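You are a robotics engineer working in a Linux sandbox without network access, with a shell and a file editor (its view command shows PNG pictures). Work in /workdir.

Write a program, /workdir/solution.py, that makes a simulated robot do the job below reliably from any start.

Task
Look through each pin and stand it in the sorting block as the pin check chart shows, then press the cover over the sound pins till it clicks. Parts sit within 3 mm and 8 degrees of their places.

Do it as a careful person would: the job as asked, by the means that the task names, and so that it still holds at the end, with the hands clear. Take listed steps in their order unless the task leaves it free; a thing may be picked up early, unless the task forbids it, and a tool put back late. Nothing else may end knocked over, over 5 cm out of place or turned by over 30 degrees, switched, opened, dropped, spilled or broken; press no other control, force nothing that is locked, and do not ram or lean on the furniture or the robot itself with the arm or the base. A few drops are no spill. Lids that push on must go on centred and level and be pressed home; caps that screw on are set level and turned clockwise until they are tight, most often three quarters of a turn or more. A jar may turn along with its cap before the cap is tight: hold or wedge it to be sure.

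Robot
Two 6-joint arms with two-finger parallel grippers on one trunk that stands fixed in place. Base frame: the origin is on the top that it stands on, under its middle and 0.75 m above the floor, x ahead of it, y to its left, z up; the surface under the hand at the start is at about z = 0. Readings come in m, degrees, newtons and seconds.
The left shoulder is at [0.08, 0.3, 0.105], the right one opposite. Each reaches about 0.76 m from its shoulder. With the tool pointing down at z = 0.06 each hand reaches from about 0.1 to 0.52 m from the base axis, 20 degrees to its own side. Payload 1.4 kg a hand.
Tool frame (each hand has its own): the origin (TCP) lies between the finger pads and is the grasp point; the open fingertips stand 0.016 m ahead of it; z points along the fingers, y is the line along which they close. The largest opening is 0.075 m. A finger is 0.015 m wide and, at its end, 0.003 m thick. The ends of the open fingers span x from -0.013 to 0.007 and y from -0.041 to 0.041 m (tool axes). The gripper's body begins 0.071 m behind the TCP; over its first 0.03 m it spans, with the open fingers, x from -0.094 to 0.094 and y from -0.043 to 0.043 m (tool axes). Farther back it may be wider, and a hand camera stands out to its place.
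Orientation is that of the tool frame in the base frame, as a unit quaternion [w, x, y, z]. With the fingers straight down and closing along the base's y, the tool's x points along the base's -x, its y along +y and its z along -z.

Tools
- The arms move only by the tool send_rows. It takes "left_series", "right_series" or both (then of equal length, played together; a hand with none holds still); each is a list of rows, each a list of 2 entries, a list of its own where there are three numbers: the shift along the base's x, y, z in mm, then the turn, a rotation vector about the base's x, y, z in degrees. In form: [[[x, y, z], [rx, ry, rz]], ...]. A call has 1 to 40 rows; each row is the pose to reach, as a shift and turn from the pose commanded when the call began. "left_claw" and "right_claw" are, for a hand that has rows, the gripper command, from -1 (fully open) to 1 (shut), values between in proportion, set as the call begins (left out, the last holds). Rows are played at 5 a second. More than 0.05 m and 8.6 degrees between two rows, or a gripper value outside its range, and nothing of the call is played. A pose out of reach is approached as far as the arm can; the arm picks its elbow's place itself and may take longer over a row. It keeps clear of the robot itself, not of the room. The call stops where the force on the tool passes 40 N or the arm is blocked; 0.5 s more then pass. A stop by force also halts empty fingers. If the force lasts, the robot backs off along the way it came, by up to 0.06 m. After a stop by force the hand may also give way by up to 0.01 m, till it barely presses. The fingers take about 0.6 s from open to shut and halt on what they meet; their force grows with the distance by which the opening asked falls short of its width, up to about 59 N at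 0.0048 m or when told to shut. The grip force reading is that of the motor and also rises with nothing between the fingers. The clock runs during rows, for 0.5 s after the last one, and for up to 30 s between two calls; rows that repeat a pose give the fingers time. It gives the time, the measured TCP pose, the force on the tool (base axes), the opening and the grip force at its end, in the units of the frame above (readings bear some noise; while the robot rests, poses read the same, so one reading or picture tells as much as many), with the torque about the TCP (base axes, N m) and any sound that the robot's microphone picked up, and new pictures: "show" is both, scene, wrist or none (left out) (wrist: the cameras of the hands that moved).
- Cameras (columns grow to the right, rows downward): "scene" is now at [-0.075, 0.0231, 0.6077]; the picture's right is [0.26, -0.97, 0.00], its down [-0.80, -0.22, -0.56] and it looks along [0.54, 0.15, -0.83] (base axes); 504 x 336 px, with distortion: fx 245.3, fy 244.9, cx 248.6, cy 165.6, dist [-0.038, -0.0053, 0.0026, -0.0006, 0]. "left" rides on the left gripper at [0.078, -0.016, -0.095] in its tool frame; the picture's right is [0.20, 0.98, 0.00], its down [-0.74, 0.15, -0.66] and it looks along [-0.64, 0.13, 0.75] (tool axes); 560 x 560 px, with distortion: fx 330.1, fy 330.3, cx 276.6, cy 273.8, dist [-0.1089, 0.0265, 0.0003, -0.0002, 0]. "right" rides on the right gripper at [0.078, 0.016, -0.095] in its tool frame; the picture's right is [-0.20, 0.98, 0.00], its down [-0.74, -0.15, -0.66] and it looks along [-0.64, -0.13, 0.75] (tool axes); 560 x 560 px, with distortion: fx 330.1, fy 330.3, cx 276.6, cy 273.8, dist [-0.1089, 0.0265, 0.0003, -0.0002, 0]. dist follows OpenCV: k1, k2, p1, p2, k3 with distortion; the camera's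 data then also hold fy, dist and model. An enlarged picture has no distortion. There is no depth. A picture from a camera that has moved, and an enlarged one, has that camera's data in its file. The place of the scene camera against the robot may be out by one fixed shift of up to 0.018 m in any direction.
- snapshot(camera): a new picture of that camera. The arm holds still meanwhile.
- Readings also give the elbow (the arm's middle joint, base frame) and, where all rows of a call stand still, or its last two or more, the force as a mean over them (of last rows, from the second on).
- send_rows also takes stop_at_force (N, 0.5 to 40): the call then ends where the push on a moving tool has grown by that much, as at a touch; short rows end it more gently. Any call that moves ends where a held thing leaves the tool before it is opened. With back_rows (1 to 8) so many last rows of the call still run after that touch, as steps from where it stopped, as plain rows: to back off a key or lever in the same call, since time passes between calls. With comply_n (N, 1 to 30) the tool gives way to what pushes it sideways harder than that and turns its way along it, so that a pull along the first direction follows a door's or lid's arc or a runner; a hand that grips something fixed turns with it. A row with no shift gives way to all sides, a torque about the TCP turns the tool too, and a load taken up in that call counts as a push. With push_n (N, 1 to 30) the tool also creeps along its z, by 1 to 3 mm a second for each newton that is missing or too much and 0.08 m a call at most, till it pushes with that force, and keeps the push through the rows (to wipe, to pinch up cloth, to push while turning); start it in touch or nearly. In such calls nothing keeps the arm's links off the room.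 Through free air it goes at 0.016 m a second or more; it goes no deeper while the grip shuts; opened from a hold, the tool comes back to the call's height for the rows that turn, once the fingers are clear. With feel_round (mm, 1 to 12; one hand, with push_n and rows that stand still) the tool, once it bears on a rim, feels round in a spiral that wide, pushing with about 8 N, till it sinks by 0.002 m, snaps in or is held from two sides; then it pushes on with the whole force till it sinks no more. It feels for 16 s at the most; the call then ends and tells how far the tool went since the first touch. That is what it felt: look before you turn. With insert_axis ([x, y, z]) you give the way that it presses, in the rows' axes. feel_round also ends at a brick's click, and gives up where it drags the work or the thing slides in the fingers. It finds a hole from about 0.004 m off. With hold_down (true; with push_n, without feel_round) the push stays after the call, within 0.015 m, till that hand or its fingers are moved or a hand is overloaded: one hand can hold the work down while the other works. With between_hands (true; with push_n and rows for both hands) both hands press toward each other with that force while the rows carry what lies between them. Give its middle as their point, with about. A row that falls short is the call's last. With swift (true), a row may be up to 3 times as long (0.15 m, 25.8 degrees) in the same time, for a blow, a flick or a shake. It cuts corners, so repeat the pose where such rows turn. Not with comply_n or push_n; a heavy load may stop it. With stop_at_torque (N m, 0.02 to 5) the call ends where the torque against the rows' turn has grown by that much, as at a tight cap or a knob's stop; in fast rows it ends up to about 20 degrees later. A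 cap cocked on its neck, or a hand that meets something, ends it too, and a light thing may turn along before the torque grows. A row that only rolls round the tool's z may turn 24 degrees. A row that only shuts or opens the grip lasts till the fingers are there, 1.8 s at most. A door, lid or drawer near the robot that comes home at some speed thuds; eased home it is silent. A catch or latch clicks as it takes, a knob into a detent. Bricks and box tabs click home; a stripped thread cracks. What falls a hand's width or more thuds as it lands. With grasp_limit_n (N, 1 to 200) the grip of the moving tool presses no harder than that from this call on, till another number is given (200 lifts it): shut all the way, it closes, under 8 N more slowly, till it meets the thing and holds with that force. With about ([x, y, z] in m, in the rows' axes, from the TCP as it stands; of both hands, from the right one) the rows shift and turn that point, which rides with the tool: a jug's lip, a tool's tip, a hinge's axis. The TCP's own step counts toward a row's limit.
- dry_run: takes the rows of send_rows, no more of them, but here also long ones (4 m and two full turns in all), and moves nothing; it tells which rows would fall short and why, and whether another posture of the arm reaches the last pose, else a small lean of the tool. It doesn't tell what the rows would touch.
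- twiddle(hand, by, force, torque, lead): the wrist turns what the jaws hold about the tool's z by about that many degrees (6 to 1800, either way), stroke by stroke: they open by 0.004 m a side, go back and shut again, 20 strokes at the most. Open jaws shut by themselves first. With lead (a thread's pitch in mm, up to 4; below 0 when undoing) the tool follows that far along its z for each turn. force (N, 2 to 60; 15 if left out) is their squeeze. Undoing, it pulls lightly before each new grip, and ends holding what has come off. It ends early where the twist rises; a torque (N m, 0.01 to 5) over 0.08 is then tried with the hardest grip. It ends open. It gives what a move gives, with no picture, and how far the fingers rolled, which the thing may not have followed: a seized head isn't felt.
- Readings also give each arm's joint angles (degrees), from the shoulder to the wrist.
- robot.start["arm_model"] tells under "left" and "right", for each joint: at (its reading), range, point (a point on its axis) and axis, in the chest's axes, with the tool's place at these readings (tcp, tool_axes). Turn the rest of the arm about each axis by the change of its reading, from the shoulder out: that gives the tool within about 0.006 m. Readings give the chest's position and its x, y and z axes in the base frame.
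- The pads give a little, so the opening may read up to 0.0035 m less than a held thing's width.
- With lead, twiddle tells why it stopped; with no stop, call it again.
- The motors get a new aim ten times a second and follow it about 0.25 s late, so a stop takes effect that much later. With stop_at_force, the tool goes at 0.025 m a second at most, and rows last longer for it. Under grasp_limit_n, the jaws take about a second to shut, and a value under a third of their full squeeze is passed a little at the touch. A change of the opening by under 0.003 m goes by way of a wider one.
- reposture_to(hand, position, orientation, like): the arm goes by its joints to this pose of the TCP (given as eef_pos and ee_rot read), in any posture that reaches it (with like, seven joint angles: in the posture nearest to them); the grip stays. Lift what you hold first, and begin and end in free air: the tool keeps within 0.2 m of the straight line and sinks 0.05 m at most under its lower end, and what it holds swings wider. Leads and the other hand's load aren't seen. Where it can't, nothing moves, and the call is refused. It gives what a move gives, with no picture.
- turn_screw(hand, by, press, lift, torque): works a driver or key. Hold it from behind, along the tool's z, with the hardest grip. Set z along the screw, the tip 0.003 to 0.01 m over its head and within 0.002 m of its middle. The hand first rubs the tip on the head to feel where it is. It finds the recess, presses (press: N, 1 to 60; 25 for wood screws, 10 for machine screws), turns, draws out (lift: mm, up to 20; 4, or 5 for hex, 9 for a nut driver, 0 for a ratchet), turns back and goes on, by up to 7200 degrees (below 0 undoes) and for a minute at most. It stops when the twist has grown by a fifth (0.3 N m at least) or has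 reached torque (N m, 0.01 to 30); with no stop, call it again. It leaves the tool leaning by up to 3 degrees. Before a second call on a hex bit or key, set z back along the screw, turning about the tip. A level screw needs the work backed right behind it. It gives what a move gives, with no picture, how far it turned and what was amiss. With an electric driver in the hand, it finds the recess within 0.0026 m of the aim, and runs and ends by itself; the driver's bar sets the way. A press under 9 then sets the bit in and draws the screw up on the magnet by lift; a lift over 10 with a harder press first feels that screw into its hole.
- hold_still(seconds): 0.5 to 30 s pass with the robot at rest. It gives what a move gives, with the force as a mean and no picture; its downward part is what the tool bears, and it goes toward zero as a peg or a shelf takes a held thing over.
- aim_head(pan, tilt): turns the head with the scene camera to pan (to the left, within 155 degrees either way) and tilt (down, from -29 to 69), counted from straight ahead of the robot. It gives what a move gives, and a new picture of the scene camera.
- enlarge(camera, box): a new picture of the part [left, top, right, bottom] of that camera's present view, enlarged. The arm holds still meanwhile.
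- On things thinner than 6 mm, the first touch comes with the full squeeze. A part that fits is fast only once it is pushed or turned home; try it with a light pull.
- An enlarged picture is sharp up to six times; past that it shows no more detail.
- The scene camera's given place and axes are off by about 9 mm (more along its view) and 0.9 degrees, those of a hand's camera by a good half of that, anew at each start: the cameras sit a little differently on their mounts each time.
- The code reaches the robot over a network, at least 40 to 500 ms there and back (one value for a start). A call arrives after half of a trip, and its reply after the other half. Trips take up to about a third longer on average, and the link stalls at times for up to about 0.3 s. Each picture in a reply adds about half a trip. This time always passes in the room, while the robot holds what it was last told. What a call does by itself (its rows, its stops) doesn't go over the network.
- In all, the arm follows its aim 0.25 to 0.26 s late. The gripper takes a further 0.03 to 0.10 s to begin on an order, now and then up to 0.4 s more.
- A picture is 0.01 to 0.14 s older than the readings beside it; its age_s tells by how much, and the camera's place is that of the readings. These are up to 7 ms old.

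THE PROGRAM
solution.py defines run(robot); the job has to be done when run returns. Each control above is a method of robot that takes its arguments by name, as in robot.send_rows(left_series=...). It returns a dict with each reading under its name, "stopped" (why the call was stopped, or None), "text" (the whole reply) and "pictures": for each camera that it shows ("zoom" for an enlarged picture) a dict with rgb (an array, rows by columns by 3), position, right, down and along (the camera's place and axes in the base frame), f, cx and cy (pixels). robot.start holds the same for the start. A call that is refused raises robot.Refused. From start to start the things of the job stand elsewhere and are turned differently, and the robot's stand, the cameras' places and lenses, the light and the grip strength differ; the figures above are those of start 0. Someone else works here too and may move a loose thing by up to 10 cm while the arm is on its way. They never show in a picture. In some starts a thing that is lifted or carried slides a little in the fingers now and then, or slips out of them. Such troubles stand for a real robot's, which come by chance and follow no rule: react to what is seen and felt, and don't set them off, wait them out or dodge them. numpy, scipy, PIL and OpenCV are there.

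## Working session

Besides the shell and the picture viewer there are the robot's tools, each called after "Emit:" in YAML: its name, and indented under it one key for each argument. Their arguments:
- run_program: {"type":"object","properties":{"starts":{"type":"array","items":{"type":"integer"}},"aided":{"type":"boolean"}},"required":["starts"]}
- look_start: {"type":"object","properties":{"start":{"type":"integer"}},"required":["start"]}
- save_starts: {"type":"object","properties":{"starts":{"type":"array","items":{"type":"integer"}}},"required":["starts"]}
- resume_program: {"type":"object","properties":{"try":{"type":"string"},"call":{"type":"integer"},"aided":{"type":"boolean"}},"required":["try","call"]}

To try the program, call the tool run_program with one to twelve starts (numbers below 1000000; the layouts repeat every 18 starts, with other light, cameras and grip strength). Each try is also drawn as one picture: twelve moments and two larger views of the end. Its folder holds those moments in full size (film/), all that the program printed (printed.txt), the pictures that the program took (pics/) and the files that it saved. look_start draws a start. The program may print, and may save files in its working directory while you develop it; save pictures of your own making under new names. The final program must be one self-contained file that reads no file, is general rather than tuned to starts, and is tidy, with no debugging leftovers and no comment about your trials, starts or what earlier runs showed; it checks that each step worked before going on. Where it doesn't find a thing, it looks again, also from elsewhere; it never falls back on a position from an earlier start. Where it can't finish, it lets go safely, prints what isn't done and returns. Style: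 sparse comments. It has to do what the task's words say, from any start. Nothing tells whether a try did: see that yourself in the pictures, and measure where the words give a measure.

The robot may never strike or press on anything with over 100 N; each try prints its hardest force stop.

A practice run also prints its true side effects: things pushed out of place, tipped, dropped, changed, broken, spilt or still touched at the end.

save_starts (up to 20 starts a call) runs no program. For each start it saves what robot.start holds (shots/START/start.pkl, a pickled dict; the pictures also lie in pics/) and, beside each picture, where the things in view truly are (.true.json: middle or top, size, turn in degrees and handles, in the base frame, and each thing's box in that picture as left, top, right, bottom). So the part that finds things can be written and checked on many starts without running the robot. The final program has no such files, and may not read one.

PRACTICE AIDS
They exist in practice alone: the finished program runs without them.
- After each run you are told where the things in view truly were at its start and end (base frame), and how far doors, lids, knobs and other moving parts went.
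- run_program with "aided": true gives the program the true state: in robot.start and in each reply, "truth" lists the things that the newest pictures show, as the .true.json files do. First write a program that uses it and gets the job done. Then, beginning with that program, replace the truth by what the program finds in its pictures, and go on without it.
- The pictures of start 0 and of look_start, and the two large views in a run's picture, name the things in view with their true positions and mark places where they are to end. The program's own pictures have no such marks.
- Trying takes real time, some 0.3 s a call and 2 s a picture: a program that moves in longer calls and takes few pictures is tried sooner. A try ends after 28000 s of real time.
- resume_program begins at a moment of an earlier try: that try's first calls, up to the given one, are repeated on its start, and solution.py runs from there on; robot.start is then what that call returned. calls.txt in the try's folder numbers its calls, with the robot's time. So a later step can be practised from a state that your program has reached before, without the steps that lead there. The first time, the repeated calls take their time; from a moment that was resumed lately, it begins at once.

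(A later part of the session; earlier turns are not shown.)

```bash
cd /workdir && ls && wc -l src/* core.py && cat solution.py && ls runs 2>/dev/null | tail -5
```

```text
__pycache__
ana.py
build.py
core.py
dev.py
ed.py
lib0.py
mont.py
pics
pics.py
runs
shots
show.py
solution.py
src
start0
tmp
vis0.py
   128 src/10_geom.py
   278 src/20_arm.py
   200 src/30_cam.py
   178 src/40_find.py
   130 src/50_room.py
   284 src/60_job.py
   322 src/70_pins.py
   222 src/80_cover.py
  1742 core.py
  3484 total
import os; os.environ['OMP_NUM_THREADS']='1'
import sys,time; sys.path.insert(0,'/workdir')
import dev,core
from core import *
def run(robot):
    cv2.setNumThreads(1); p=dev.Proxy(robot); p.extra='truth' in robot.start; last=[None]
    def say(*a):
        if str(a)!=last[0]: print(p.n,*[str(x)[:110] for x in a])
        last[0]=str(a)
    core.print=say
    close=Job.close; move=Job.move_pin; work=Job.work
    def w(s): p.job=s; work(s)
    def c(s): dev.save(s,'close.pk'); close(s)
    def m(s,plan):
        if len(s.filled) in(2,9) and not os.path.exists(f'f{len(s.filled)}.pk'): dev.save(s,f'f{len(s.filled)}.pk')
        move(s,plan)
    Job.close=c; Job.move_pin=m; Job.work=w
    core.run(p)
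    print('real',round(time.time()-p.t),'cpu',round(time.process_time()-p.c),'calls',p.n)
026_start225
026_start228
026_start229
026_start230
026_start231
```

```bash
cd /workdir && cat src/10_geom* src/20_arm* src/30_cam*
```

```text
"""Check clevis pins, stand them in the sorting block, and press the cover over the sound ones.

Lengths are in metres, angles in radians, poses are 4x4 matrices. The sorting block is the
reference for everything: the head and both arms are calibrated against it while the job runs.
"""
import itertools
import re
from collections import namedtuple

import cv2
import numpy as np
from scipy.optimize import least_squares
from scipy.spatial.transform import Rotation

DEG = np.pi / 180
X, Y, Z = 0, 1, 2
inv, norm = np.linalg.inv, np.linalg.norm


class Snag(Exception):
    """A step did not work out."""


TROUBLE = Snag, ValueError


# ---------------------------------------------------------------- geometry

def turn(axis, angle):
    angle = np.asarray(angle, float)
    pose = np.broadcast_to(np.eye(4), angle.shape + (4, 4)).copy()
    i, j = (axis + 1) % 3, (axis + 2) % 3
    pose[..., i, i] = pose[..., j, j] = np.cos(angle)
    pose[..., j, i], pose[..., i, j] = np.sin(angle), -np.sin(angle)
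    return pose


def vec(*parts):
    return np.stack(np.broadcast_arrays(*parts), -1).astype(float)


def shift(x=0.0, y=0.0, z=0.0):
    offset = vec(x, y, z)
    pose = np.broadcast_to(np.eye(4), offset.shape[:-1] + (4, 4)).copy()
    pose[..., :3, 3] = offset
    return pose


def twist(six):
    pose = shift(*six[:3])
    pose[:3, :3] = Rotation.from_rotvec(six[3:]).as_matrix()
    return pose


def spin(pose):
    return Rotation.from_matrix(pose[..., :3, :3]).as_rotvec()


def place(pose):
    return pose[..., :3, 3]


def untwist(pose):
    return np.concatenate([place(pose), spin(pose)], -1)


def heading(pose):
    return np.arctan2(pose[..., 1, 0], pose[..., 0, 0])


def flat(x, y, z, yaw):
    return shift(x, y, z) @ turn(Z, yaw)


def carry(pose, points):
    points = np.asarray(points, float)
    origin = place(pose) if pose.ndim == 2 else place(pose)[..., None, :]
    return points @ pose[..., :3, :3].swapaxes(-1, -2) + origin


def blend(a, b, share):
    """The pose that far along the straight way from a to b."""
    pose = a.copy()
    pose[..., :3, :3] = a[..., :3, :3] @ Rotation.from_rotvec(share * spin(inv(a) @ b)).as_matrix()
    pose[..., :3, 3] += share * (place(b) - place(a))
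    return pose


def unit(v):
    return v / norm(v, axis=-1, keepdims=True)


def steps(low, high, step):
    return np.linspace(low, high, int(round((high - low) / step)) + 1)


def grid(*axes):
    return [a.ravel() for a in np.meshgrid(*axes, indexing="ij")]


def corners(xs, ys, zs):
    return vec(*grid(xs, ys, zs))


def plane(xs, ys, z):
    return vec(xs[:, None], ys[None], z)


def sides(loop):
    return zip(loop, np.roll(loop, -1, 0))


# ---------------------------------------------------------------- the parts

RADIUS, LONG, SHORT = 0.006, 0.048, 0.038
TOP, DEPTH, RIM = 0.030, 0.020, 0.0073
# In the block's frame: origin under the white block's middle, x away from the robot.
WHITE, RED = (-0.032, 0.032, -0.080, 0.080), (-0.052, 0.052, -0.2338, -0.1154)
PLATE = (-0.060, 0.060, -0.240, 0.112)
HOLES = [("sound", x, y) for x in (0.016, -0.016) for y in (0.064, 0.032, 0.0, -0.032, -0.064)]
HOLES += [(kind, x, y) for kind, x in (("blocked", 0.034), ("rusty", 0.0))
          for y in (-0.1334, -0.1656)]
HOLES += [("short", -0.034, -0.1334)]
MIDDLE = np.array([0.0, -0.07, TOP])
# Kept out of: the chart's foot, the chart and the side wall.
BOUNDS = [((0.24, 0.6), (-1, 1), 0.03), ((0.26, 0.6), (-1, 1), 0.33), ((-1, 1), (-1.2, -0.695), 1)]
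COVER, KNOB = (0.167, 0.071, 0.056), (0.050, 0.014, 0.076)
AROUND_COVER = corners((-0.1, 0.1), (-0.05, 0.05), (0, KNOB[2]))


# ---------------------------------------------------------------- arms

LINKS = np.array([0.264, 0.245, 0.07395])
FLANGE = shift(0.16635, 0, -0.044) @ turn(Y, 90 * DEG)
DOWN = turn(Y, 180 * DEG)
LOW = np.array([-140, -88, -62, -88, -88, -118]) * DEG
HIGH = np.array([140, 118, 85, 88, 88, 118]) * DEG
PARKED = np.array([0, -40, 12, 20, 0, 0]) * DEG
# Spread of the calibration: foot pose, joint zeros, camera mount, link lengths.
TRIM = np.r_[0.015, 0.015, 0.005, np.array([0.6, 0.6, 1.5, 1.5, 2, 2, 3, 3, 5]) * DEG,
             [0.004] * 3, [0.6 * DEG] * 3, [0.002] * 3]
STIFFNESS = np.array([80, 80, 80, 10, 10, 10])
STICTION = np.array([0.1, 0.25, 0.25, 0.15, 0.2, 0.15]) * DEG
PLAY = np.r_[[0.0006] * 3, [0.15 * DEG] * 3]
FINGER = np.array([(0.006, 0.016), (-0.006, 0.016), (-0.032, -0.011), (-0.053, -0.030),
                   (-0.071, -0.041), (-0.091, -0.050), (-0.094, -0.071), (0.007, -0.071),
                   (0.007, -0.045), (0.007, -0.011)])


def frames(q, links=LINKS):
    """Shoulder, elbow, both wrist joints and the tool, seen from the arm's foot."""
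    q = np.moveaxis(q, -1, 0)
    shoulder = turn(Z, q[0]) @ shift(0.02) @ turn(Y, q[1])
    elbow = shoulder @ shift(z=links[0]) @ turn(Y, q[2])
    pitch = elbow @ shift(links[1], 0, 0.06) @ turn(Y, q[3])
    wrist = pitch @ shift(links[2]) @ turn(Z, q[4])
    return shoulder, elbow, pitch, wrist, wrist @ turn(X, q[5]) @ FLANGE


def angles(tool, links=LINKS):
    """Inverse of frames; NaN where the pose is out of reach."""
    wrist = tool @ inv(FLANGE)
    x, y, z = np.moveaxis(place(wrist), -1, 0)
    swing, out = np.arctan2(y, x), np.hypot(x, y)
    m = turn(Z, -swing) @ wrist
    pitch = np.arctan2(-m[..., 2, 0], m[..., 0, 0])
    r, z = out - 0.02 - links[2] * np.cos(pitch), z + links[2] * np.sin(pitch)
    upper, fore, span = links[0], np.hypot(links[1], 0.06), np.hypot(r, z)
    span = np.where((span < upper + fore) & (span > 0.05), span, np.nan)
    lean = np.arctan2(r, z) - np.arccos((upper**2 + span**2 - fore**2) / (2 * upper * span))
    bend = (np.pi / 2 + np.arctan2(0.06, links[1])
            - np.arccos((upper**2 + fore**2 - span**2) / (2 * upper * fore)))
    return vec(swing, lean, bend, (pitch - lean - bend + np.pi) % (2 * np.pi) - np.pi,
               np.arcsin(np.clip(m[..., 1, 0], -1, 1)), np.arctan2(-m[..., 1, 2], m[..., 1, 1]))


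def slack(q):
    """Distance from the joint limits; also runs out as the wrist comes over the arm's foot."""
    lean, fore, pitch = np.moveaxis(np.cumsum(q[..., 1:4], -1), -1, 0)
    out = 0.02 + LINKS @ np.array([np.sin(lean), np.cos(fore), np.cos(pitch)]).reshape(3, -1)
    out = out.reshape(lean.shape) + 0.06 * np.sin(fore)
    limits = np.minimum(q - LOW, HIGH - q).min(-1)
    return np.nan_to_num(np.minimum(limits, (out - 0.065) * 4), nan=-1.0)


def lean_tool(azimuth, tilt):
    """Fingers down, their tips swung toward the azimuth by the tilt."""
    return turn(Z, azimuth) @ turn(Y, -tilt) @ DOWN


def finger_points(profile, width, side):
    x, z = profile.T
    thick = np.interp(z, [-0.071, -0.045, -0.011, 0.016], [0.032, 0.030, 0.009, 0.003])
    return np.vstack([vec(x, side * (width / 2 + share * thick), z) for share in (0, 1)])


def hand_balls(width, side):
    """The hand as balls (x, y, z, radius) in the tool's frame."""
    outline = np.vstack([np.linspace(a, b, int(norm(b - a) / 0.008) + 1, endpoint=False)
                         for a, b in sides(FINGER)])
    skin = np.vstack([finger_points(outline, width, 1), finger_points(outline, width, -1),
                      corners(steps(-0.094, 0.007, 0.02), steps(-0.05, 0.05, 0.02), [-0.071]),
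                      corners([-0.094, -0.044, 0.007], [-0.05, 0, 0.05], [-0.09])])
    motor = [(-0.044, 0, z, 0.034) for z in (-0.11, -0.14, -0.17)] + [(-0.085, 0, -0.12, 0.025)]
    stalk = [(x, -side * x * 0.2, -0.13 + x * 0.2, 0.012) for x in (0.0, 0.02, 0.04, 0.06)]
    camera = [(0.089, -side * 0.018, -0.108, 0.019)]
    return np.vstack([np.c_[skin, np.zeros(len(skin))], motor, stalk, camera])


class Arm:
    def __init__(self, link, name):
        self.link, self.name, self.side = link, name, 1 if name == "left" else -1
        self.foot = shift(0.06, 0.3 * self.side, 0.105)
        self.aim = self.reading()
        self.mount = inv(self.aim) @ Camera(link.state["pictures"][name]).pose
        self.trim, self.sightings, self.touches = np.zeros(len(TRIM)), [], []
        self.barred, self.lost, self.cast = [], False, 0.0
        self.take()

    def sense(self, what):
        return np.asarray(self.link.state[f"{self.name}_{what}"], float)

    def reading(self):
        pose = shift(*self.sense("eef_pos"))
        pose[:3, :3] = Rotation.from_quat(np.roll(self.sense("ee_rot"), -1)).as_matrix()
        return pose

    @property
    def width(self):
        return float(self.sense("gripper_width"))

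    @property
    def q(self):
        return angles(inv(self.foot) @ self.reading())

    @property
    def q_aim(self):
        return angles(inv(self.foot) @ self.aim)

    @property
    def base(self):
        return self.foot @ twist(self.trim[:6])

    def frames(self, q, trim=None):
        trim = self.trim if trim is None else trim
        base = self.foot @ twist(trim[:6])
        return [base @ f for f in frames(q + trim[6:12], LINKS + trim[18:])]

    def tool(self, q=None):
        return self.frames(self.q if q is None else q)[-1]

    def solve(self, tool):
        return angles(inv(self.base) @ tool, LINKS + self.trim[18:]) - self.trim[6:12]

    @property
    def lens(self):
        return self.mount @ twist(self.trim[12:18])

    def eye(self, q, trim=None):
        trim = self.trim if trim is None else trim
        return self.frames(q, trim)[-1] @ self.mount @ twist(trim[12:18])

    def calibrate(self, pose, spread):
        """Take in one measured pose of the hand's camera and fit the arm's model anew."""
        weight = np.linalg.cholesky(inv(spread + np.diag(PLAY**2))).T
        self.sightings.append((self.q, inv(pose), weight))
        self.refit()

    def refit(self):
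        q, back, weights = map(np.array, zip(*self.sightings))
        touches = np.reshape(self.touches, (-1, 6))

        def misfit(scaled):
            error = (weights @ untwist(back @ self.eye(q, scaled * TRIM))[..., None]).ravel()
            tips = carry(self.frames(touches, scaled * TRIM)[-1], vec([-0.006, 0.006], 0, 0.016))
            error = np.r_[error, tips[..., 2].min(1) / 0.0012]
            return np.r_[error / (1 + (error / 3)**2)**0.25, scaled]

        self.trim = least_squares(misfit, self.trim / TRIM, method="lm").x * TRIM

    def hand(self):
        """The fingers and the gripper's body as convex pieces in the tool's frame."""
        pieces = [finger_points(FINGER[rows], self.width, side) for side in (1, -1)
                  for rows in ([0, 1, 2, 9], [2, 3, 4, 5, 6, 7, 8, 9])]
        return pieces + [corners([-0.094, 0.012], [-0.056, 0.056], [-0.066, -0.09])]

    def view(self, picture):
        """The hand camera's picture, placed in the room, with the hand itself masked."""
        camera = Camera(picture, self.lens, self.cast)
        camera.hide(self.hand(), 4 if len(self.sightings) > 3 else 14)
        camera.pose = self.tool() @ self.lens
        return camera

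    def rows(self, path, pace):
        """Reading poses along a path of joint angles, eased in and out."""
        path = np.vstack([self.q_aim, path])
        if not np.isfinite(path).all():
            raise Snag(f"out of the {self.name} arm's reach")
        fine = np.vstack([np.linspace(a, b, 12, endpoint=False) for a, b in zip(path, path[1:])]
                         + [path[-1]])
        poses = frames(fine)[-1]
        change = untwist(inv(poses[:-1]) @ poses[1:])
        cost = np.max([norm(change[:, :3], axis=1) / 0.04, norm(change[:, 3:], axis=1) / (7 * DEG),
                       abs(np.diff(fine, axis=0)).max(1) / (9 * DEG)], 0)
        cost = np.r_[0, np.cumsum(cost / pace + 1e-9)]
        share = np.cumsum(np.r_[0.5, np.ones(int(cost[-1])), 0.5, 0.2])
        q = vec(*[np.interp(share / share[-1] * cost[-1], cost, joint) for joint in fine.T])
        return self.foot @ frames(np.vstack([q, q[-1]]))[-1]

    def encode(self, poses):
        moves = (place(poses) - place(self.aim)) * 1000
        turns = spin(poses @ inv(self.aim)) / DEG
        return {f"{self.name}_series": np.stack([moves, turns], 1).tolist()}

    def play(self, poses, opening=None, look=False, **options):
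        if opening is not None:
            options[f"{self.name}_claw"] = float(np.clip(1 - 2 * opening / 0.075, -1, 1))
        while len(poses):
            near = norm(spin(poses[:40] @ inv(self.aim)), axis=1) < 165 * DEG
            count = len(near) if near.all() else int(near.argmin())
            part, poses = poses[:count], poses[count:]
            if look and not len(poses):
                options["show"] = "wrist"
            reply = self.link.call("send_rows", **self.encode(part), **options)
            self.aim = part[-1]
            short = re.search(r"hand out of reach.*?row (\d+)(.*)", reply["text"])
            if short:
                row = min(int(short[1]), count) - 1
                self.give_up(short[0], angles(inv(self.foot) @ part[row]))
            if reply["stopped"]:
                slipped = "left the tool" in reply["stopped"]
                self.give_up(reply["stopped"], None if slipped else self.q)
        return self.view(reply["pictures"][self.name]) if look else None

    def give_up(self, reason, q):
        """Keep away from this posture from now on; what the arm is aimed at is no longer known."""
        self.barred += [] if q is None else [q]
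        self.aim, self.lost = self.reading(), True
        raise Snag(f"{self.name} arm: {reason}")

    def settle(self, q):
        """Go the last bit to a posture by an absolute command, so that the aim is known again."""
        aim = self.foot @ frames(q)[-1]
        turned = np.roll(Rotation.from_matrix(aim[:3, :3]).as_quat(), 1)
        self.link.call("reposture_to", hand=self.name, position=place(aim).tolist(),
                       orientation=turned.tolist())
        self.aim, self.lost = aim, False

    def follow(self, path, pace=1.0, **options):
        return self.play(self.rows(path, pace), **options)

    def line(self, tool):
        path = self.solve(np.array([blend(self.tool(), tool, t) for t in steps(0.125, 1, 0.125)]))
        if slack(path).min() < 0:
            raise Snag(f"{self.name} arm is at the end of its reach")
        return path

    def strain(self, q, force):
        """How far the soft joints must be aimed beyond q for the tool to exert this force."""
        moved = place(self.tool(q + 1e-4 * np.eye(6))) - place(self.tool(q))
        return moved @ force / 1e-4 / STIFFNESS

    def steer(self, q, pace=0.4, **options):
        """A short move that ends on q: each joint is aimed ahead by what holds it back."""
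        now, sag = self.q, self.strain(q, (0, 0, self.weight))
        way, pull = np.sign(q - now) * (abs(q - now) > 0.08 * DEG), self.q_aim - now - sag
        lead = sag + np.where(way, way * np.clip(way * pull, STICTION, 2 * STICTION),
                              np.clip(pull, -STICTION, STICTION))
        return self.follow([now + lead, q + lead], pace, **options)

    def push(self, force, wiggle=0.0):
        """Press straight down from where the tool stands, swaying sideways to ease a part in."""
        sway = [(1, 0), (-1, 0), (0, 1), (0, -1)] * (wiggle > 0) + [(0, 0)]
        q = self.q
        self.follow([q + self.strain(q, (x * wiggle, y * wiggle, -force)) for x, y in sway], 0.25)

    def above(self, tool, height=0.045):
        """Joint angles over a pose; at a joint's limit the hand leans a little instead."""
        q = np.clip(self.solve(shift(z=height) @ tool), LOW + 3 * DEG, HIGH - 3 * DEG)
        rise = place(self.tool(q))[..., 2:] - place(tool)[..., 2:]
        return np.where(rise > 0.7 * height, q, np.nan)

    def take(self, held=None, balls=None, weight=0.0):
        """Note what is in the fingers: its pose in the tool's frame, its bulk and its weight."""
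        self.held, self.weight = held, weight
        self.load = None if held is None else np.c_[carry(held, balls[:, :3]), balls[:, 3]]

    def grip(self, opening, **options):
        return self.play(np.array([self.aim] * 4), opening=opening, **options)


class Link:
    """The robot, with its latest readings."""

    def __init__(self, robot):
        self.robot, self.state, self.clicked = robot, robot.start, False

    def call(self, control, **arguments):
        try:
            reply = getattr(self.robot, control)(**arguments)
        except self.robot.Refused as reason:
            raise Snag(f"{control} refused: {reason}") from None
        if "left_eef_pos" in reply:
            self.state = reply
            self.clicked |= bool(re.search(r"heard:.*(snap|click)", reply["text"]))
        return reply


# ---------------------------------------------------------------- cameras

def sample(image, uv):
    shape = uv.shape[:-1]
    uv = np.clip(uv, -9, 9000).astype(np.float32).reshape(-1, shape[-1], 2)
    values = cv2.remap(image, uv, None, cv2.INTER_LINEAR, borderMode=cv2.BORDER_REPLICATE)
    return values.reshape(shape + image.shape[2:])


def blur(image, sigma):
    return cv2.GaussianBlur(image.astype(np.float32), (0, 0), sigma)


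def tint(rgb, a=0, b=1):
    """Log ratio of two colour channels: by default low on the mat, about zero on steel."""
    return np.log((rgb[..., a] + 8) / (rgb[..., b] + 8))


class Camera:
    def __init__(self, picture, pose=None, cast=0.0):
        self.rgb = (picture["rgb"] * np.exp([-cast, 0, 0])).astype(np.float32)
        self.focus = np.array([picture["f"], picture.get("fy", picture["f"])])
        self.centre = np.array([picture["cx"], picture["cy"]])
        self.dist = np.array(picture.get("dist", np.zeros(5)), float)
        if pose is None:
            u, _, v = np.linalg.svd(np.array([picture[k] for k in ("right", "down", "along")]).T)
            pose = shift(*picture["position"])
            pose[:3, :3] = u @ v
        self.pose = pose
        self.open = np.zeros(self.rgb.shape[:2], np.float32)
        self.open[2:-2, 2:-2] = 1

    def pixels(self, points, pose=None):
        x, y, z = np.moveaxis(carry(inv(self.pose if pose is None else pose), points), -1, 0)
        x, y = x / np.maximum(z, 1e-3), y / np.maximum(z, 1e-3)
        k1, k2, p1, p2, k3 = self.dist
        r = np.minimum(x * x + y * y, 2.5)
        gain = 1 + r * (k1 + r * (k2 + r * k3))
        return vec(x * gain + 2 * p1 * x * y + p2 * (r + 2 * x * x),
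                   y * gain + 2 * p2 * x * y + p1 * (r + 2 * y * y)) * self.focus + self.centre

    def hide(self, pieces, margin):
        """Mask what lies behind these convex bodies."""
        for points in pieces:
            if carry(inv(self.pose), points)[:, 2].min() > 0.005:
                hull = cv2.convexHull(np.clip(self.pixels(points), -9000, 9000).astype(np.int32))
                cv2.fillConvexPoly(self.open, hull, 0)
                cv2.polylines(self.open, [hull], True, 0, 2 * margin + 1)

    def colours(self, points):
        """The colour at each point, and whether it is in sight."""
        uv = self.pixels(points)
        return sample(self.rgb, uv), sample(self.open, uv) > 0.99


def block_edges(block, filled=()):
    """Points on the rims of the holes and of both blocks, with the way to their bright side."""
    points, inward = [], []
    ring = vec(np.cos(np.arange(16) * np.pi / 8), np.sin(np.arange(16) * np.pi / 8), 0)
    for index, (_, x, y) in enumerate(HOLES):
        if index not in filled:
            points.append(ring * RIM + (x, y, TOP))
            inward.append(ring)
    for x0, x1, y0, y1 in (WHITE, RED):
        loop = vec([x0, x1, x1, x0], [y0, y0, y1, y1], TOP)
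        for a, b in sides(loop):
            points.append(np.linspace(a, b, 22)[1:-1])
            inward.append(np.tile(np.cross([0, 0, 1], unit(b - a)), (20, 1)))
    return carry(block, np.vstack(points)), np.vstack(inward) @ block[:3, :3].T


def search_pose(camera, block, span):
    """Try turns of the camera within the span till the block's edges fall into place."""
    points, inward = (a[::2] for a in block_edges(block))
    image = np.log(blur(camera.rgb[..., 0], 1.5) + 15)
    image[camera.open == 0] = np.nan
    sight = unit(carry(inv(camera.pose) @ block, MIDDLE))
    reach = steps(-1, 1, 0.5 * DEG / span) * np.minimum(span, 8 * DEG) * camera.focus[0]
    offsets = vec(*grid(reach, reach))[:, None]
    best = (-1.0,)
    for roll, nearer in zip(*grid(steps(-span, span, 2 * DEG), (-0.02, 0, 0.02))):
        pose = camera.pose @ twist(np.r_[sight * nearer, sight * roll])
        bright, dark = (sample(image, camera.pixels(points + inward * d, pose) + offsets)
                        for d in (0.004, -0.005))
        score = np.nansum(np.clip(bright - dark, -0.4, 0.4), 1)
        if score.max() > best[0]:
            best = score.max(), pose, offsets[score.argmax()]
    _, pose, offset = best
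    seen = points[sample(camera.open, camera.pixels(points, pose) + offset) > 0]
    goal = camera.pixels(seen, pose) + offset
    fit = least_squares(lambda d: np.r_[(camera.pixels(seen, pose @ twist(d)) - goal).ravel(),
                                        d[:3] * 300], np.zeros(6))
    return pose @ twist(fit.x)


def fit_edges(camera, points, inward, tangents, posed, prior, ranges):
    """Refine the camera pose posed(change) on edges: the share that fit, change, covariance."""
    image = blur(camera.rgb[..., 0], 0.6)
    change = np.zeros(6)
    for reach in ranges:
        now = posed(change)
        uv = camera.pixels(points, now)
        along = camera.pixels(points + tangents * 1e-4, now) - uv
        normal = unit(along[:, ::-1] * (1, -1) + 1e-12)
        bright = camera.pixels(points + inward * 1e-4, now) - uv
        normal *= np.sign((bright * normal).sum(1, keepdims=True))
        offsets = steps(-reach - 1, reach + 1, 0.25)
        lines = uv[:, None] + normal[:, None] * offsets[:, None]
        profile, visible = sample(image, lines), sample(camera.open, lines).min(1) > 0.99
        rise, offsets = profile[:, 4:] - profile[:, :-4], offsets[2:-2]
        peak = (rise * np.exp(-0.5 * (offsets / reach)**2)).argmax(1)
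        inner = np.clip(peak, 2, len(offsets) - 3)
        a, b, c = (rise[np.arange(len(peak)), inner + k] for k in (-2, 0, 2))
        vertex = 0.25 * (a - c) / np.minimum(a - 2 * b + c, -1e-3)
        found = offsets[inner] + np.clip(vertex, -0.5, 0.5)
        good = visible & (peak == inner) & (b > 0.04 * profile.mean(1))
        if good.sum() < 25:
            return 0.0, change, None
        at, edge, normal = points[good], (uv + normal * found[:, None])[good], normal[good]

        def misfit(scaled):
            error = ((camera.pixels(at, posed(scaled * prior)) - edge) * normal).sum(1)
            soft = reach / 4
            return np.r_[np.sign(error) * soft * np.sqrt(np.log1p((error / soft)**2)), scaled]

        fit = least_squares(misfit, change / prior, method="lm")
        change = fit.x * prior
    share = (abs(fit.fun[:-6]) < 0.55).sum() / max(visible.sum(), 50)
    return share, change, inv(fit.jac.T @ fit.jac) * np.outer(prior, prior)


def fit_pose(camera, block, pose, prior, filled=(), ranges=(7, 5, 3, 2)):
    points, inward = block_edges(block, filled)
    share, change, spread = fit_edges(camera, points, inward, np.cross(inward, (0, 0, 1)),
                                      lambda d: pose @ twist(d), prior, ranges)
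    return share, pose @ twist(change), spread


def fit_cover(camera, cover):
    """Refine the clear cover's place and heading on its outline, which is paler inside.

    Its lower rim is left out near the block, whose edges would be taken for it.
    """
    tips = carry(cover, corners((-0.5, 0.5), (-0.5, 0.5), (0, 1)) * COVER)
    loop = tips[cv2.convexHull(camera.pixels(tips).astype(np.float32), returnPoints=False)[:, 0]]
    lines = [np.linspace(a, b, int(norm(b - a) / 0.003)) for a, b in sides(loop)]
    points = np.vstack([line[1:-1] for line in lines])
    tangents = unit(np.vstack([line[2:] - line[:-2] for line in lines]))
    if place(cover)[2] > 0.003:
        upper = points[:, 2] > place(cover)[2] + 0.02
        points, tangents = points[upper], tangents[upper]
    prior = np.r_[0.004, 0.004, 0.0001, 0.05 * DEG, 0.05 * DEG, 2 * DEG]
    share, change, _ = fit_edges(camera, points, unit(tips.mean(0) - points), tangents,
                                 lambda d: cover @ inv(cover @ twist(d)) @ camera.pose,
                                 prior, (12, 8, 5, 3))
    return share, cover @ twist(change)


def locate(camera, block, span):
    """Search and refine; the rows of holes repeat, so one pitch either way is tried as well."""
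    prior = doubt(0.03, 4)
    best = fit_pose(camera, block, search_pose(camera, block, span), prior)
    others = [fit_pose(camera, block, block @ shift(y=y) @ inv(block) @ best[1], prior)
              for y in (-0.032, 0.032) if best[0] < 0.85]
    return max([best] + others, key=lambda fit: fit[0])


def doubt(metres, degrees):
    return np.r_[[metres] * 3, [degrees * DEG] * 3]


def colour_cast(camera, block):
    """The tint that a camera gives to the white block, where it is not overexposed."""
    top = plane(steps(-0.028, 0.028, 0.001), steps(-0.076, 0.076, 0.001), TOP)
    rgb, seen = camera.colours(carry(block, top))
    good = seen & (rgb.max(-1) < 245) & (rgb.min(-1) > 60)
    return float(np.median(tint(rgb)[good])) if good.sum() > 50 else 0.0


def spot_block(camera):
    """Rough pose of the sorting block: a white slab with a red one on its right."""
    cell = 0.004
    xs, ys = steps(0.0, 0.52, cell), steps(-0.7, 0.6, cell)
    rgb, seen = camera.colours(plane(xs, ys, TOP))
    red = (seen & (tint(rgb) > 0.6) & (rgb[..., 0] > 70)).astype(np.float32)
    white = (seen & (abs(tint(rgb)) < 0.3) & (rgb.min(-1) > 110)).astype(np.float32)
    patch, best = plane(steps(-0.18, 0.18, cell), steps(-0.28, 0.28, cell), 0), (0.45, None)
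    for yaw in steps(-30, 30, 3) * DEG:
        x, y, _ = np.moveaxis(carry(turn(Z, -yaw), patch), -1, 0)
        score = 0
        for image, (x0, x1, y0, y1) in ((white, WHITE), (red, RED)):
            outside = np.max([x0 - x, x - x1, y0 - y, y - y1], 0)
            inner, border = outside < 0, (outside > 0.004) & (outside < 0.025)
            score = score + cv2.filter2D(image, -1, inner / inner.sum() - border / border.sum()) / 2
        i, j = np.unravel_index(score.argmax(), score.shape)
        if score[i, j] > best[0]:
            best = score[i, j], flat(xs[i], ys[j], 0, yaw)
    return best[1]
```

```bash
cd /workdir && cat src/40_find* src/50_room* 
```

```text
# ---------------------------------------------------------------- finding things

class Pin:
    def __init__(self, pose, length=LONG):
        self.pose, self.length, self.failures = pose, length, 0
        self.rusty = self.blocked = self.whole = self.sure = False

    @property
    def kind(self):
        if self.rusty:
            return "rusty"
        return "short" if self.length == SHORT else "blocked" if self.blocked else "sound"

    @property
    def balls(self):
        return vec(steps(-1, 1, 0.4) * (self.length / 2 - RADIUS), 0, 0, RADIUS)

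    def near(self, pins, reach=0.02):
        gaps = [norm(place(pin.pose) - place(self.pose)) for pin in pins]
        return pins[np.argmin(gaps)] if gaps and min(gaps) < reach else None


def off_mat(rgb, seen, cell):
    """From 0 on the mat to 1 on slim things that are not green."""
    shade = tint(rgb)
    usual = np.median(shade[seen])
    coded = np.clip(np.where(seen, shade, usual) * 80 + 200, 0, 255).astype(np.uint8)
    mat = np.minimum(cv2.medianBlur(coded, int(0.03 / cell) * 2 + 1) / 80 - 2.5, 0.4 * usual)
    image = (np.clip((shade - mat) / np.maximum(-mat, 0.2), 0, 1) * seen).astype(np.float32)
    size = int(0.018 / cell) * 2 + 1
    disc = cv2.getStructuringElement(cv2.MORPH_ELLIPSE, (size, size))
    return image - cv2.dilate(cv2.morphologyEx(image, cv2.MORPH_OPEN, disc), np.ones((3, 3)))


def find_pins(camera, xs, ys):
    """Rough poses of the pins lying in this area."""
    cell, points = xs[1] - xs[0], plane(xs, ys, RADIUS)
    rgb, seen = camera.colours(points)
    if seen.sum() < 500:
        return []
    image = np.maximum(off_mat(blur(rgb, 0.001 / cell), seen, cell), 0)
    _, labels, boxes, _ = cv2.connectedComponentsWithStats((image > 0.4).astype(np.uint8))
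    image[(boxes[:, 2:4].max(1) * cell > 0.12)[labels] & (labels > 0)] = 0
    patch, yaws = plane(*[steps(-20, 20, 1) * cell] * 2, 0), steps(0, 170, 10) * DEG
    scores = []
    for yaw in yaws:
        u, v, _ = np.moveaxis(abs(carry(turn(Z, -yaw), patch)), -1, 0)
        body, flanks = (u < 0.022) & (v < 0.0045), (u < 0.022) & (abs(v - 0.012) < 0.002)
        scores.append(cv2.filter2D(image, -1, body / body.sum() - 0.7 * flanks / flanks.sum()))
    best, which, poses = np.max(scores, 0), np.argmax(scores, 0), []
    while best.max() > 0.38:
        i, j = np.unravel_index(best.argmax(), best.shape)
        poses.append(flat(xs[i], ys[j], RADIUS, yaws[which[i, j]]))
        u, v, _ = np.moveaxis(abs(carry(inv(poses[-1]), points)), -1, 0)
        best[(u < 0.042) & (v < 0.011)] = 0
    return poses


def measure_pin(camera, pose):
    """Refine a lying pin. Its length counts as known only if both ends show against the mat."""
    us, vs = steps(-0.04, 0.04, 0.0004), steps(-0.022, 0.022, 0.0004)
    rows = abs(us) < 0.015
    for attempt in range(7):
        rgb, seen = camera.colours(carry(pose, plane(us, vs, 0)))
        shade = tint(blur(rgb, 1.0))
        beside = seen & (abs(vs) > 0.009) & (abs(us) < 0.03)[:, None]
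        body = seen & (abs(vs) < 0.003) & rows[:, None]
        if beside.sum() < 400 or body.sum() < 400:
            return None
        mat, metal = np.median(shade[beside]), np.percentile(shade[body], 65)
        if metal - mat < 0.07:
            return None
        cover = np.clip((shade - mat) / (metal - mat) * 2 - 0.4, 0, 1) * seen
        weight = (cover * (abs(vs) < 0.009))[rows] + 1e-6
        slope, aside = np.polyfit(us[rows], weight @ vs / weight.sum(1), 1, w=weight.sum(1))
        run = np.cumsum(cover[:, abs(vs - aside) < 0.002].mean(1) - 0.5)
        first = np.argmin(np.where(us < -0.006, run, np.inf))
        last = np.argmax(np.where(us > 0.006, run, -np.inf))
        ends = us[[first, last]] + 0.0002
        clear = []
        for beyond in (ends[0] - us, us - ends[1]):
            past = (abs(beyond - 0.003) < 0.0015)[:, None] & (abs(vs) < 0.004)
            flanks = [cover[abs(beyond + 0.004) < 0.004][:, abs(vs - v) < 0.002].mean()
                      for v in (-0.012, 0.012)]
            clear.append(past.any() and seen[past].all() and max(flanks) < 0.5)
        pose = pose @ flat(0, aside, 0, np.arctan(slope))
        sight = carry(inv(pose), place(camera.pose)) - vec(ends, 0, 0)
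        ends += np.array([0.005, -0.005]) * abs(sight[:, 0]) / norm(sight[:, 1:], axis=1)
        pose = pose @ shift(ends.mean())
        if attempt and max(abs(ends.mean()), abs(aside), abs(slope) * 0.02) < 0.0006:
            break
    else:
        return None
    length = np.ptp(ends)
    if not (0.028 < length < 0.06 if all(clear) else any(clear) and length > 0.022):
        return None
    pin = Pin(pose, SHORT if all(clear) and length < 0.043 else LONG)
    pin.pose = pose @ shift((length - LONG) / 2 * (int(clear[1]) - int(clear[0])))
    pin.rusty, pin.whole = np.median(shade[body]) > 0.19, all(clear)
    return pin


def read_bore(camera, end):
    """Look at a pin end-on: is its bore blocked (True), clear (False), or neither (None)?"""
    cell = 0.0003
    across = steps(-0.018, 0.018, cell)
    rgb, _ = camera.colours(carry(end, vec(0, across[:, None], across[None])))
    rgb = blur(rgb, 1.2)
    green = np.clip(tint(rgb) / min(np.percentile(tint(rgb), 20), -0.2), 0, 1)
    gold = np.clip(tint(rgb, 0, 2) - np.median(tint(rgb, 0, 2)[abs(green - 0.1) < 0.3]), 0, 1)
    around = np.arange(12) * np.pi / 6
    wall = np.round(vec(np.cos(around), np.sin(around)) * 0.0042 / cell).astype(int)

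    def spot(image):
        ring = np.max([np.roll(image, offset, (0, 1)) for offset in wall], 0)
        return (blur(image, 0.0006 / cell) - ring)[20:-20, 20:-20].max()

    clear, plug = spot(green), spot(gold)
    return None if (clear > 0.45) == (plug > 0.4) else bool(plug > 0.4)


def footprints(camera, test, low, high, xs, ys):
    """Pose, length and width of upright things of one colour that reach from low to high."""
    mask = np.ones((len(xs), len(ys)), bool)
    patch = np.ones((int(0.005 / (xs[1] - xs[0])) | 1,) * 2)
    for z in (low, high):
        rgb, seen = camera.colours(plane(xs, ys, z))
        found = (seen & test(blur(rgb, 0.6))).astype(np.uint8)
        mask &= cv2.morphologyEx(found, cv2.MORPH_CLOSE, patch) > 0
    mask = cv2.morphologyEx(mask.astype(np.uint8), cv2.MORPH_OPEN, np.ones((3, 3)))
    count, labels = cv2.connectedComponents(mask)
    found = []
    for label in range(1, count):
        i, j = np.nonzero(labels == label)
        points = np.c_[xs[i], ys[j]]
        size, axes = np.linalg.eigh(np.cov(points.T))
        found.append((flat(*points.mean(0), 0, np.arctan2(axes[1, 1], axes[0, 1])),
                      *np.sqrt(12 * size[::-1])))
    return sorted(found, key=lambda thing: -thing[1] * thing[2])


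def knob_green(rgb):
    """Yellower than the mat; where the light pales that, brighter as well."""
    score = tint(rgb, 1, 2) + 0.2 * np.log(rgb[..., 1] + 8)
    return (score - np.median(score) > 0.19) & (tint(rgb) < -0.35)


def find_knobs(camera, xs, ys, raised=0.0):
    top = KNOB[2] + raised
    return footprints(camera, knob_green, top - 0.019, top - 0.003, xs, ys)


def refine_knob(camera, near):
    """The pose of the cover whose handle shows about this place, at its height; or None."""
    xs, ys = (steps(-0.06, 0.06, 0.0005) + middle for middle in near[:2])
    knobs = find_knobs(camera, xs, ys, near[2])
    return next((shift(z=near[2]) @ pose for pose, size, _ in knobs if 0.038 < size < 0.06), None)


def find_bars(camera, xs, ys):
    found = footprints(camera, lambda rgb: tint(rgb) > 0.2, 0.002, 0.028, xs, ys)
    return [(pose, length, width) for pose, length, width in found if length > 0.08 > 0.02 + width]


def carve_cover(cameras, space):
    """The cover's pose from the points of this space that every view shows on its handle."""
    masks = [sample(knob_green(blur(camera.rgb, 0.8)) * camera.open, camera.pixels(space)) > 0.5
             for camera in cameras]
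    points = space[np.all(masks, 0)]
    if len(points):
        points = points[norm(points - np.median(points, 0), axis=1) < 0.035]
    if len(points) < 150:
        return None
    origin = points.mean(0) - (0, 0, (COVER[2] + KNOB[2]) / 2)
    poses = (refine_knob(camera, origin) for camera in cameras)
    return next((pose for pose in poses if pose is not None), None)


# ---------------------------------------------------------------- keeping clear

def box(pose, xs, ys, height, radius=0.0):
    """An obstacle standing on the table, with rounded edges."""
    middle = pose @ shift(np.mean(xs), np.mean(ys), -place(pose)[2])
    return middle, np.array([np.ptp(xs) / 2, np.ptp(ys) / 2, height]) - radius, radius


def slab(pose, length, width, height, radius=0.0):
    return box(pose, (-length / 2, length / 2), (-width / 2, width / 2), height, radius)


def post(pose, radius, height):
    return slab(shift(*place(pose)[:2]), 2 * radius, 2 * radius, height, radius)


def to_rod(points, a, b):
    a, b = np.array(a), np.array(b)
    share = np.clip((points - a) @ (b - a) / ((b - a) @ (b - a)), 0, 1)
    return norm(points - a - share[..., None] * (b - a), axis=-1)


def limbs(shoulder, elbow, pitch, wrist, tool):
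    """Balls along the arm, from the upper arm to the wrist's motor: their middles and radii."""
    points = [np.linspace(place(shoulder), place(elbow), 4, axis=1)[:, 2:],
              np.linspace(place(elbow), place(pitch), 5, axis=1)[:, 1:],
              carry(wrist, [(0, 0, 0), (0, 0, 0.052)])]
    radii = np.array([0.04, 0.052, 0.042, 0.04, 0.04, 0.046, 0.042, 0.038])
    return np.concatenate(points, 1), radii


def own_gap(arm, q, width):
    """The room that the robot leaves between an arm and its foot, the mast and the other arm."""
    joints = [arm.foot @ frame for frame in frames(q)]
    wide = max(width - 0.03, 0) / 2
    jaw = np.array([(-0.003, 0.022 + wide, -0.035, 0.022), (-0.05, 0.024 + wide / 2, -0.063, 0.032),
                    (-0.098, 0.032, -0.075, 0.021), (-0.002, 0.035, -0.085, 0.018)])
    balls = np.vstack([(-0.016, 0, -0.011, 0.039 + wide / 2), (-0.044, 0, -0.12, 0.04),
                       (0.068, -0.017 * arm.side, -0.125, 0.031), jaw, jaw * (1, -1, 1, 1)])
    hand, (rest, radii) = carry(joints[-1], balls[:, :3]), limbs(*joints)
    upper, low = carry(inv(joints[0]), hand), hand - place(arm.foot)
    near = np.min([to_rod(upper, (0.017, 0, 0.01), (-0.008, 0, 0.259)) - 0.03,
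                   to_rod(low, (0, 0, -0.1), (0, 0, -0.029)) - 0.043,
                   to_rod(low, (0, -0.074, -0.064), (0, 0.074, -0.064)) - 0.03], 0)
    points, other = np.concatenate([hand, rest], 1), -0.3 * arm.side
    far = np.min([to_rod(points, (0.003, 0, 0), (-0.027, 0, 0.116)) - 0.042,
                  to_rod(points, (-0.027, 0, 0.116), (-0.146, 0, 0.546)) - 0.05,
                  to_rod(points, (0.08, other, 0.05), (-0.09, other, 0.31)) - 0.08,
                  to_rod(points, (-0.09, other, 0.33), (0.1, other, 0.48)) - 0.09,
                  to_rod(points, (0.1, other, 0.48), (0.31, other, 0.46)) - 0.11], 0)
    gap = np.minimum((near - balls[:, 3]).min(1), (far - np.r_[balls[:, 3], radii]).min(1)) - 0.004
    return np.min([gap] + [0.25 * abs(q - barred).max(1) - 0.02 for barred in arm.barred], 0)


def clearance(arm, q, obstacles, width, load=None):
    """The least gap between the arm and the obstacles, the table or the robot itself."""
    q = np.atleast_2d(q)
    joints, balls = arm.frames(q), hand_balls(width, arm.side)
    if load is not None:
        balls = np.vstack([balls, load])
    points, radii = limbs(*joints)
    bulky = np.r_[balls[:, 2] < -0.02, radii > 0]
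    points = np.concatenate([carry(joints[-1], balls[:, :3]), points], 1)
    radii = np.r_[balls[:, 3], radii]
    gap = np.minimum(own_gap(arm, q, width), (points[..., 2] - radii)[:, bulky].min(1))
    low, high = points.min(1) - 0.08, points.max(1) + 0.08
    for pose, half, radius in obstacles:
        extent = abs(pose[:3, :3]) @ (half + radius)
        near = ((place(pose) + extent > low) & (place(pose) - extent < high)).all(1)
        if near.any():
            beyond = abs(carry(inv(pose), points[near].reshape(-1, 3))) - half
            apart = norm(np.maximum(beyond, 0), axis=1) + np.minimum(beyond.max(1), 0)
            apart = apart.reshape(-1, len(radii)) - radii - radius
            gap[near] = np.minimum(gap[near], apart.min(1))
    return gap


def headroom(arm, q, width, load=None):
    """Height of the lowest point of the hand and its load."""
    balls = hand_balls(width, arm.side)
    balls = balls if load is None else np.vstack([balls, load])
    return (carry(arm.tool(np.atleast_2d(q)), balls[:, :3])[..., 2] - balls[:, 3]).min(1)


def route(arm, goal, obstacles, width, load=None):
    """Joint angles leading to the goal through free air, or None."""
    start = arm.q_aim
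    ends = np.array([start, goal])
    if not np.isfinite(ends).all():
        return None

    def gaps(q):
        return np.minimum(clearance(arm, q, obstacles, width, load), headroom(arm, q, width, load))

    def safe(q):
        away = norm(place(arm.tool(q))[:, None] - place(arm.tool(ends)), axis=-1)
        needed = np.minimum((tight + 0.1 * np.maximum(away - 0.02, 0)).min(1), 0.02)
        return (gaps(q) >= needed) & (slack(q) >= min(DEG, slack(ends).min() - 0.1 * DEG))

    def free(*path):
        q = np.vstack([np.linspace(a, b, int(abs(b - a).max() / (2.5 * DEG)) + 4)
                       for a, b in zip(path, path[1:])])
        return all(safe(q[k::4]).all() for k in range(4))

    def raised(q, amount, fold):
        return np.clip(q - np.array([0, 1, fold, 0, 0, 0]) * amount * DEG,
                       LOW + 4 * DEG, HIGH - 4 * DEG)

    def outlets(end, other):
        """Postures that can be reached straight from one end, nearest to the other end first."""
        q = end + np.random.default_rng(0).normal(size=(400, 6)) * (20, 20, 20, 20, 12, 12) * DEG
        q = q[safe(q) & (slack(q) > 4 * DEG) & (gaps(q) > 0.025)]
        q = q[np.argsort(norm(q - end, axis=1) + norm(q - other, axis=1))[:60]]
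        return list(itertools.islice((via for via in q if free(end, via)), 6))

    def options():
        yield []
        for amount, fold in itertools.product((8, 16, 28, 45), (0, 0.8, -0.5)):
            first, last = raised(start, amount, fold), raised(goal, amount, fold)
            yield from ([(first + last) / 2], [first, last])
        pairs = list(itertools.product([start] + outlets(start, goal),
                                       [goal] + outlets(goal, start)))
        yield from ([a, b] for a, b in pairs)
        yield from ([a, np.r_[(a[0] + b[0]) / 2, PARKED[1:]], b] for a, b in pairs)
        yield from ([a, PARKED, b] for a, b in pairs)

    tight = np.minimum(gaps(ends) - 0.002, 0.02)
    return next((np.array(via + [goal]) for via in options() if free(start, *via, goal)), None)
```

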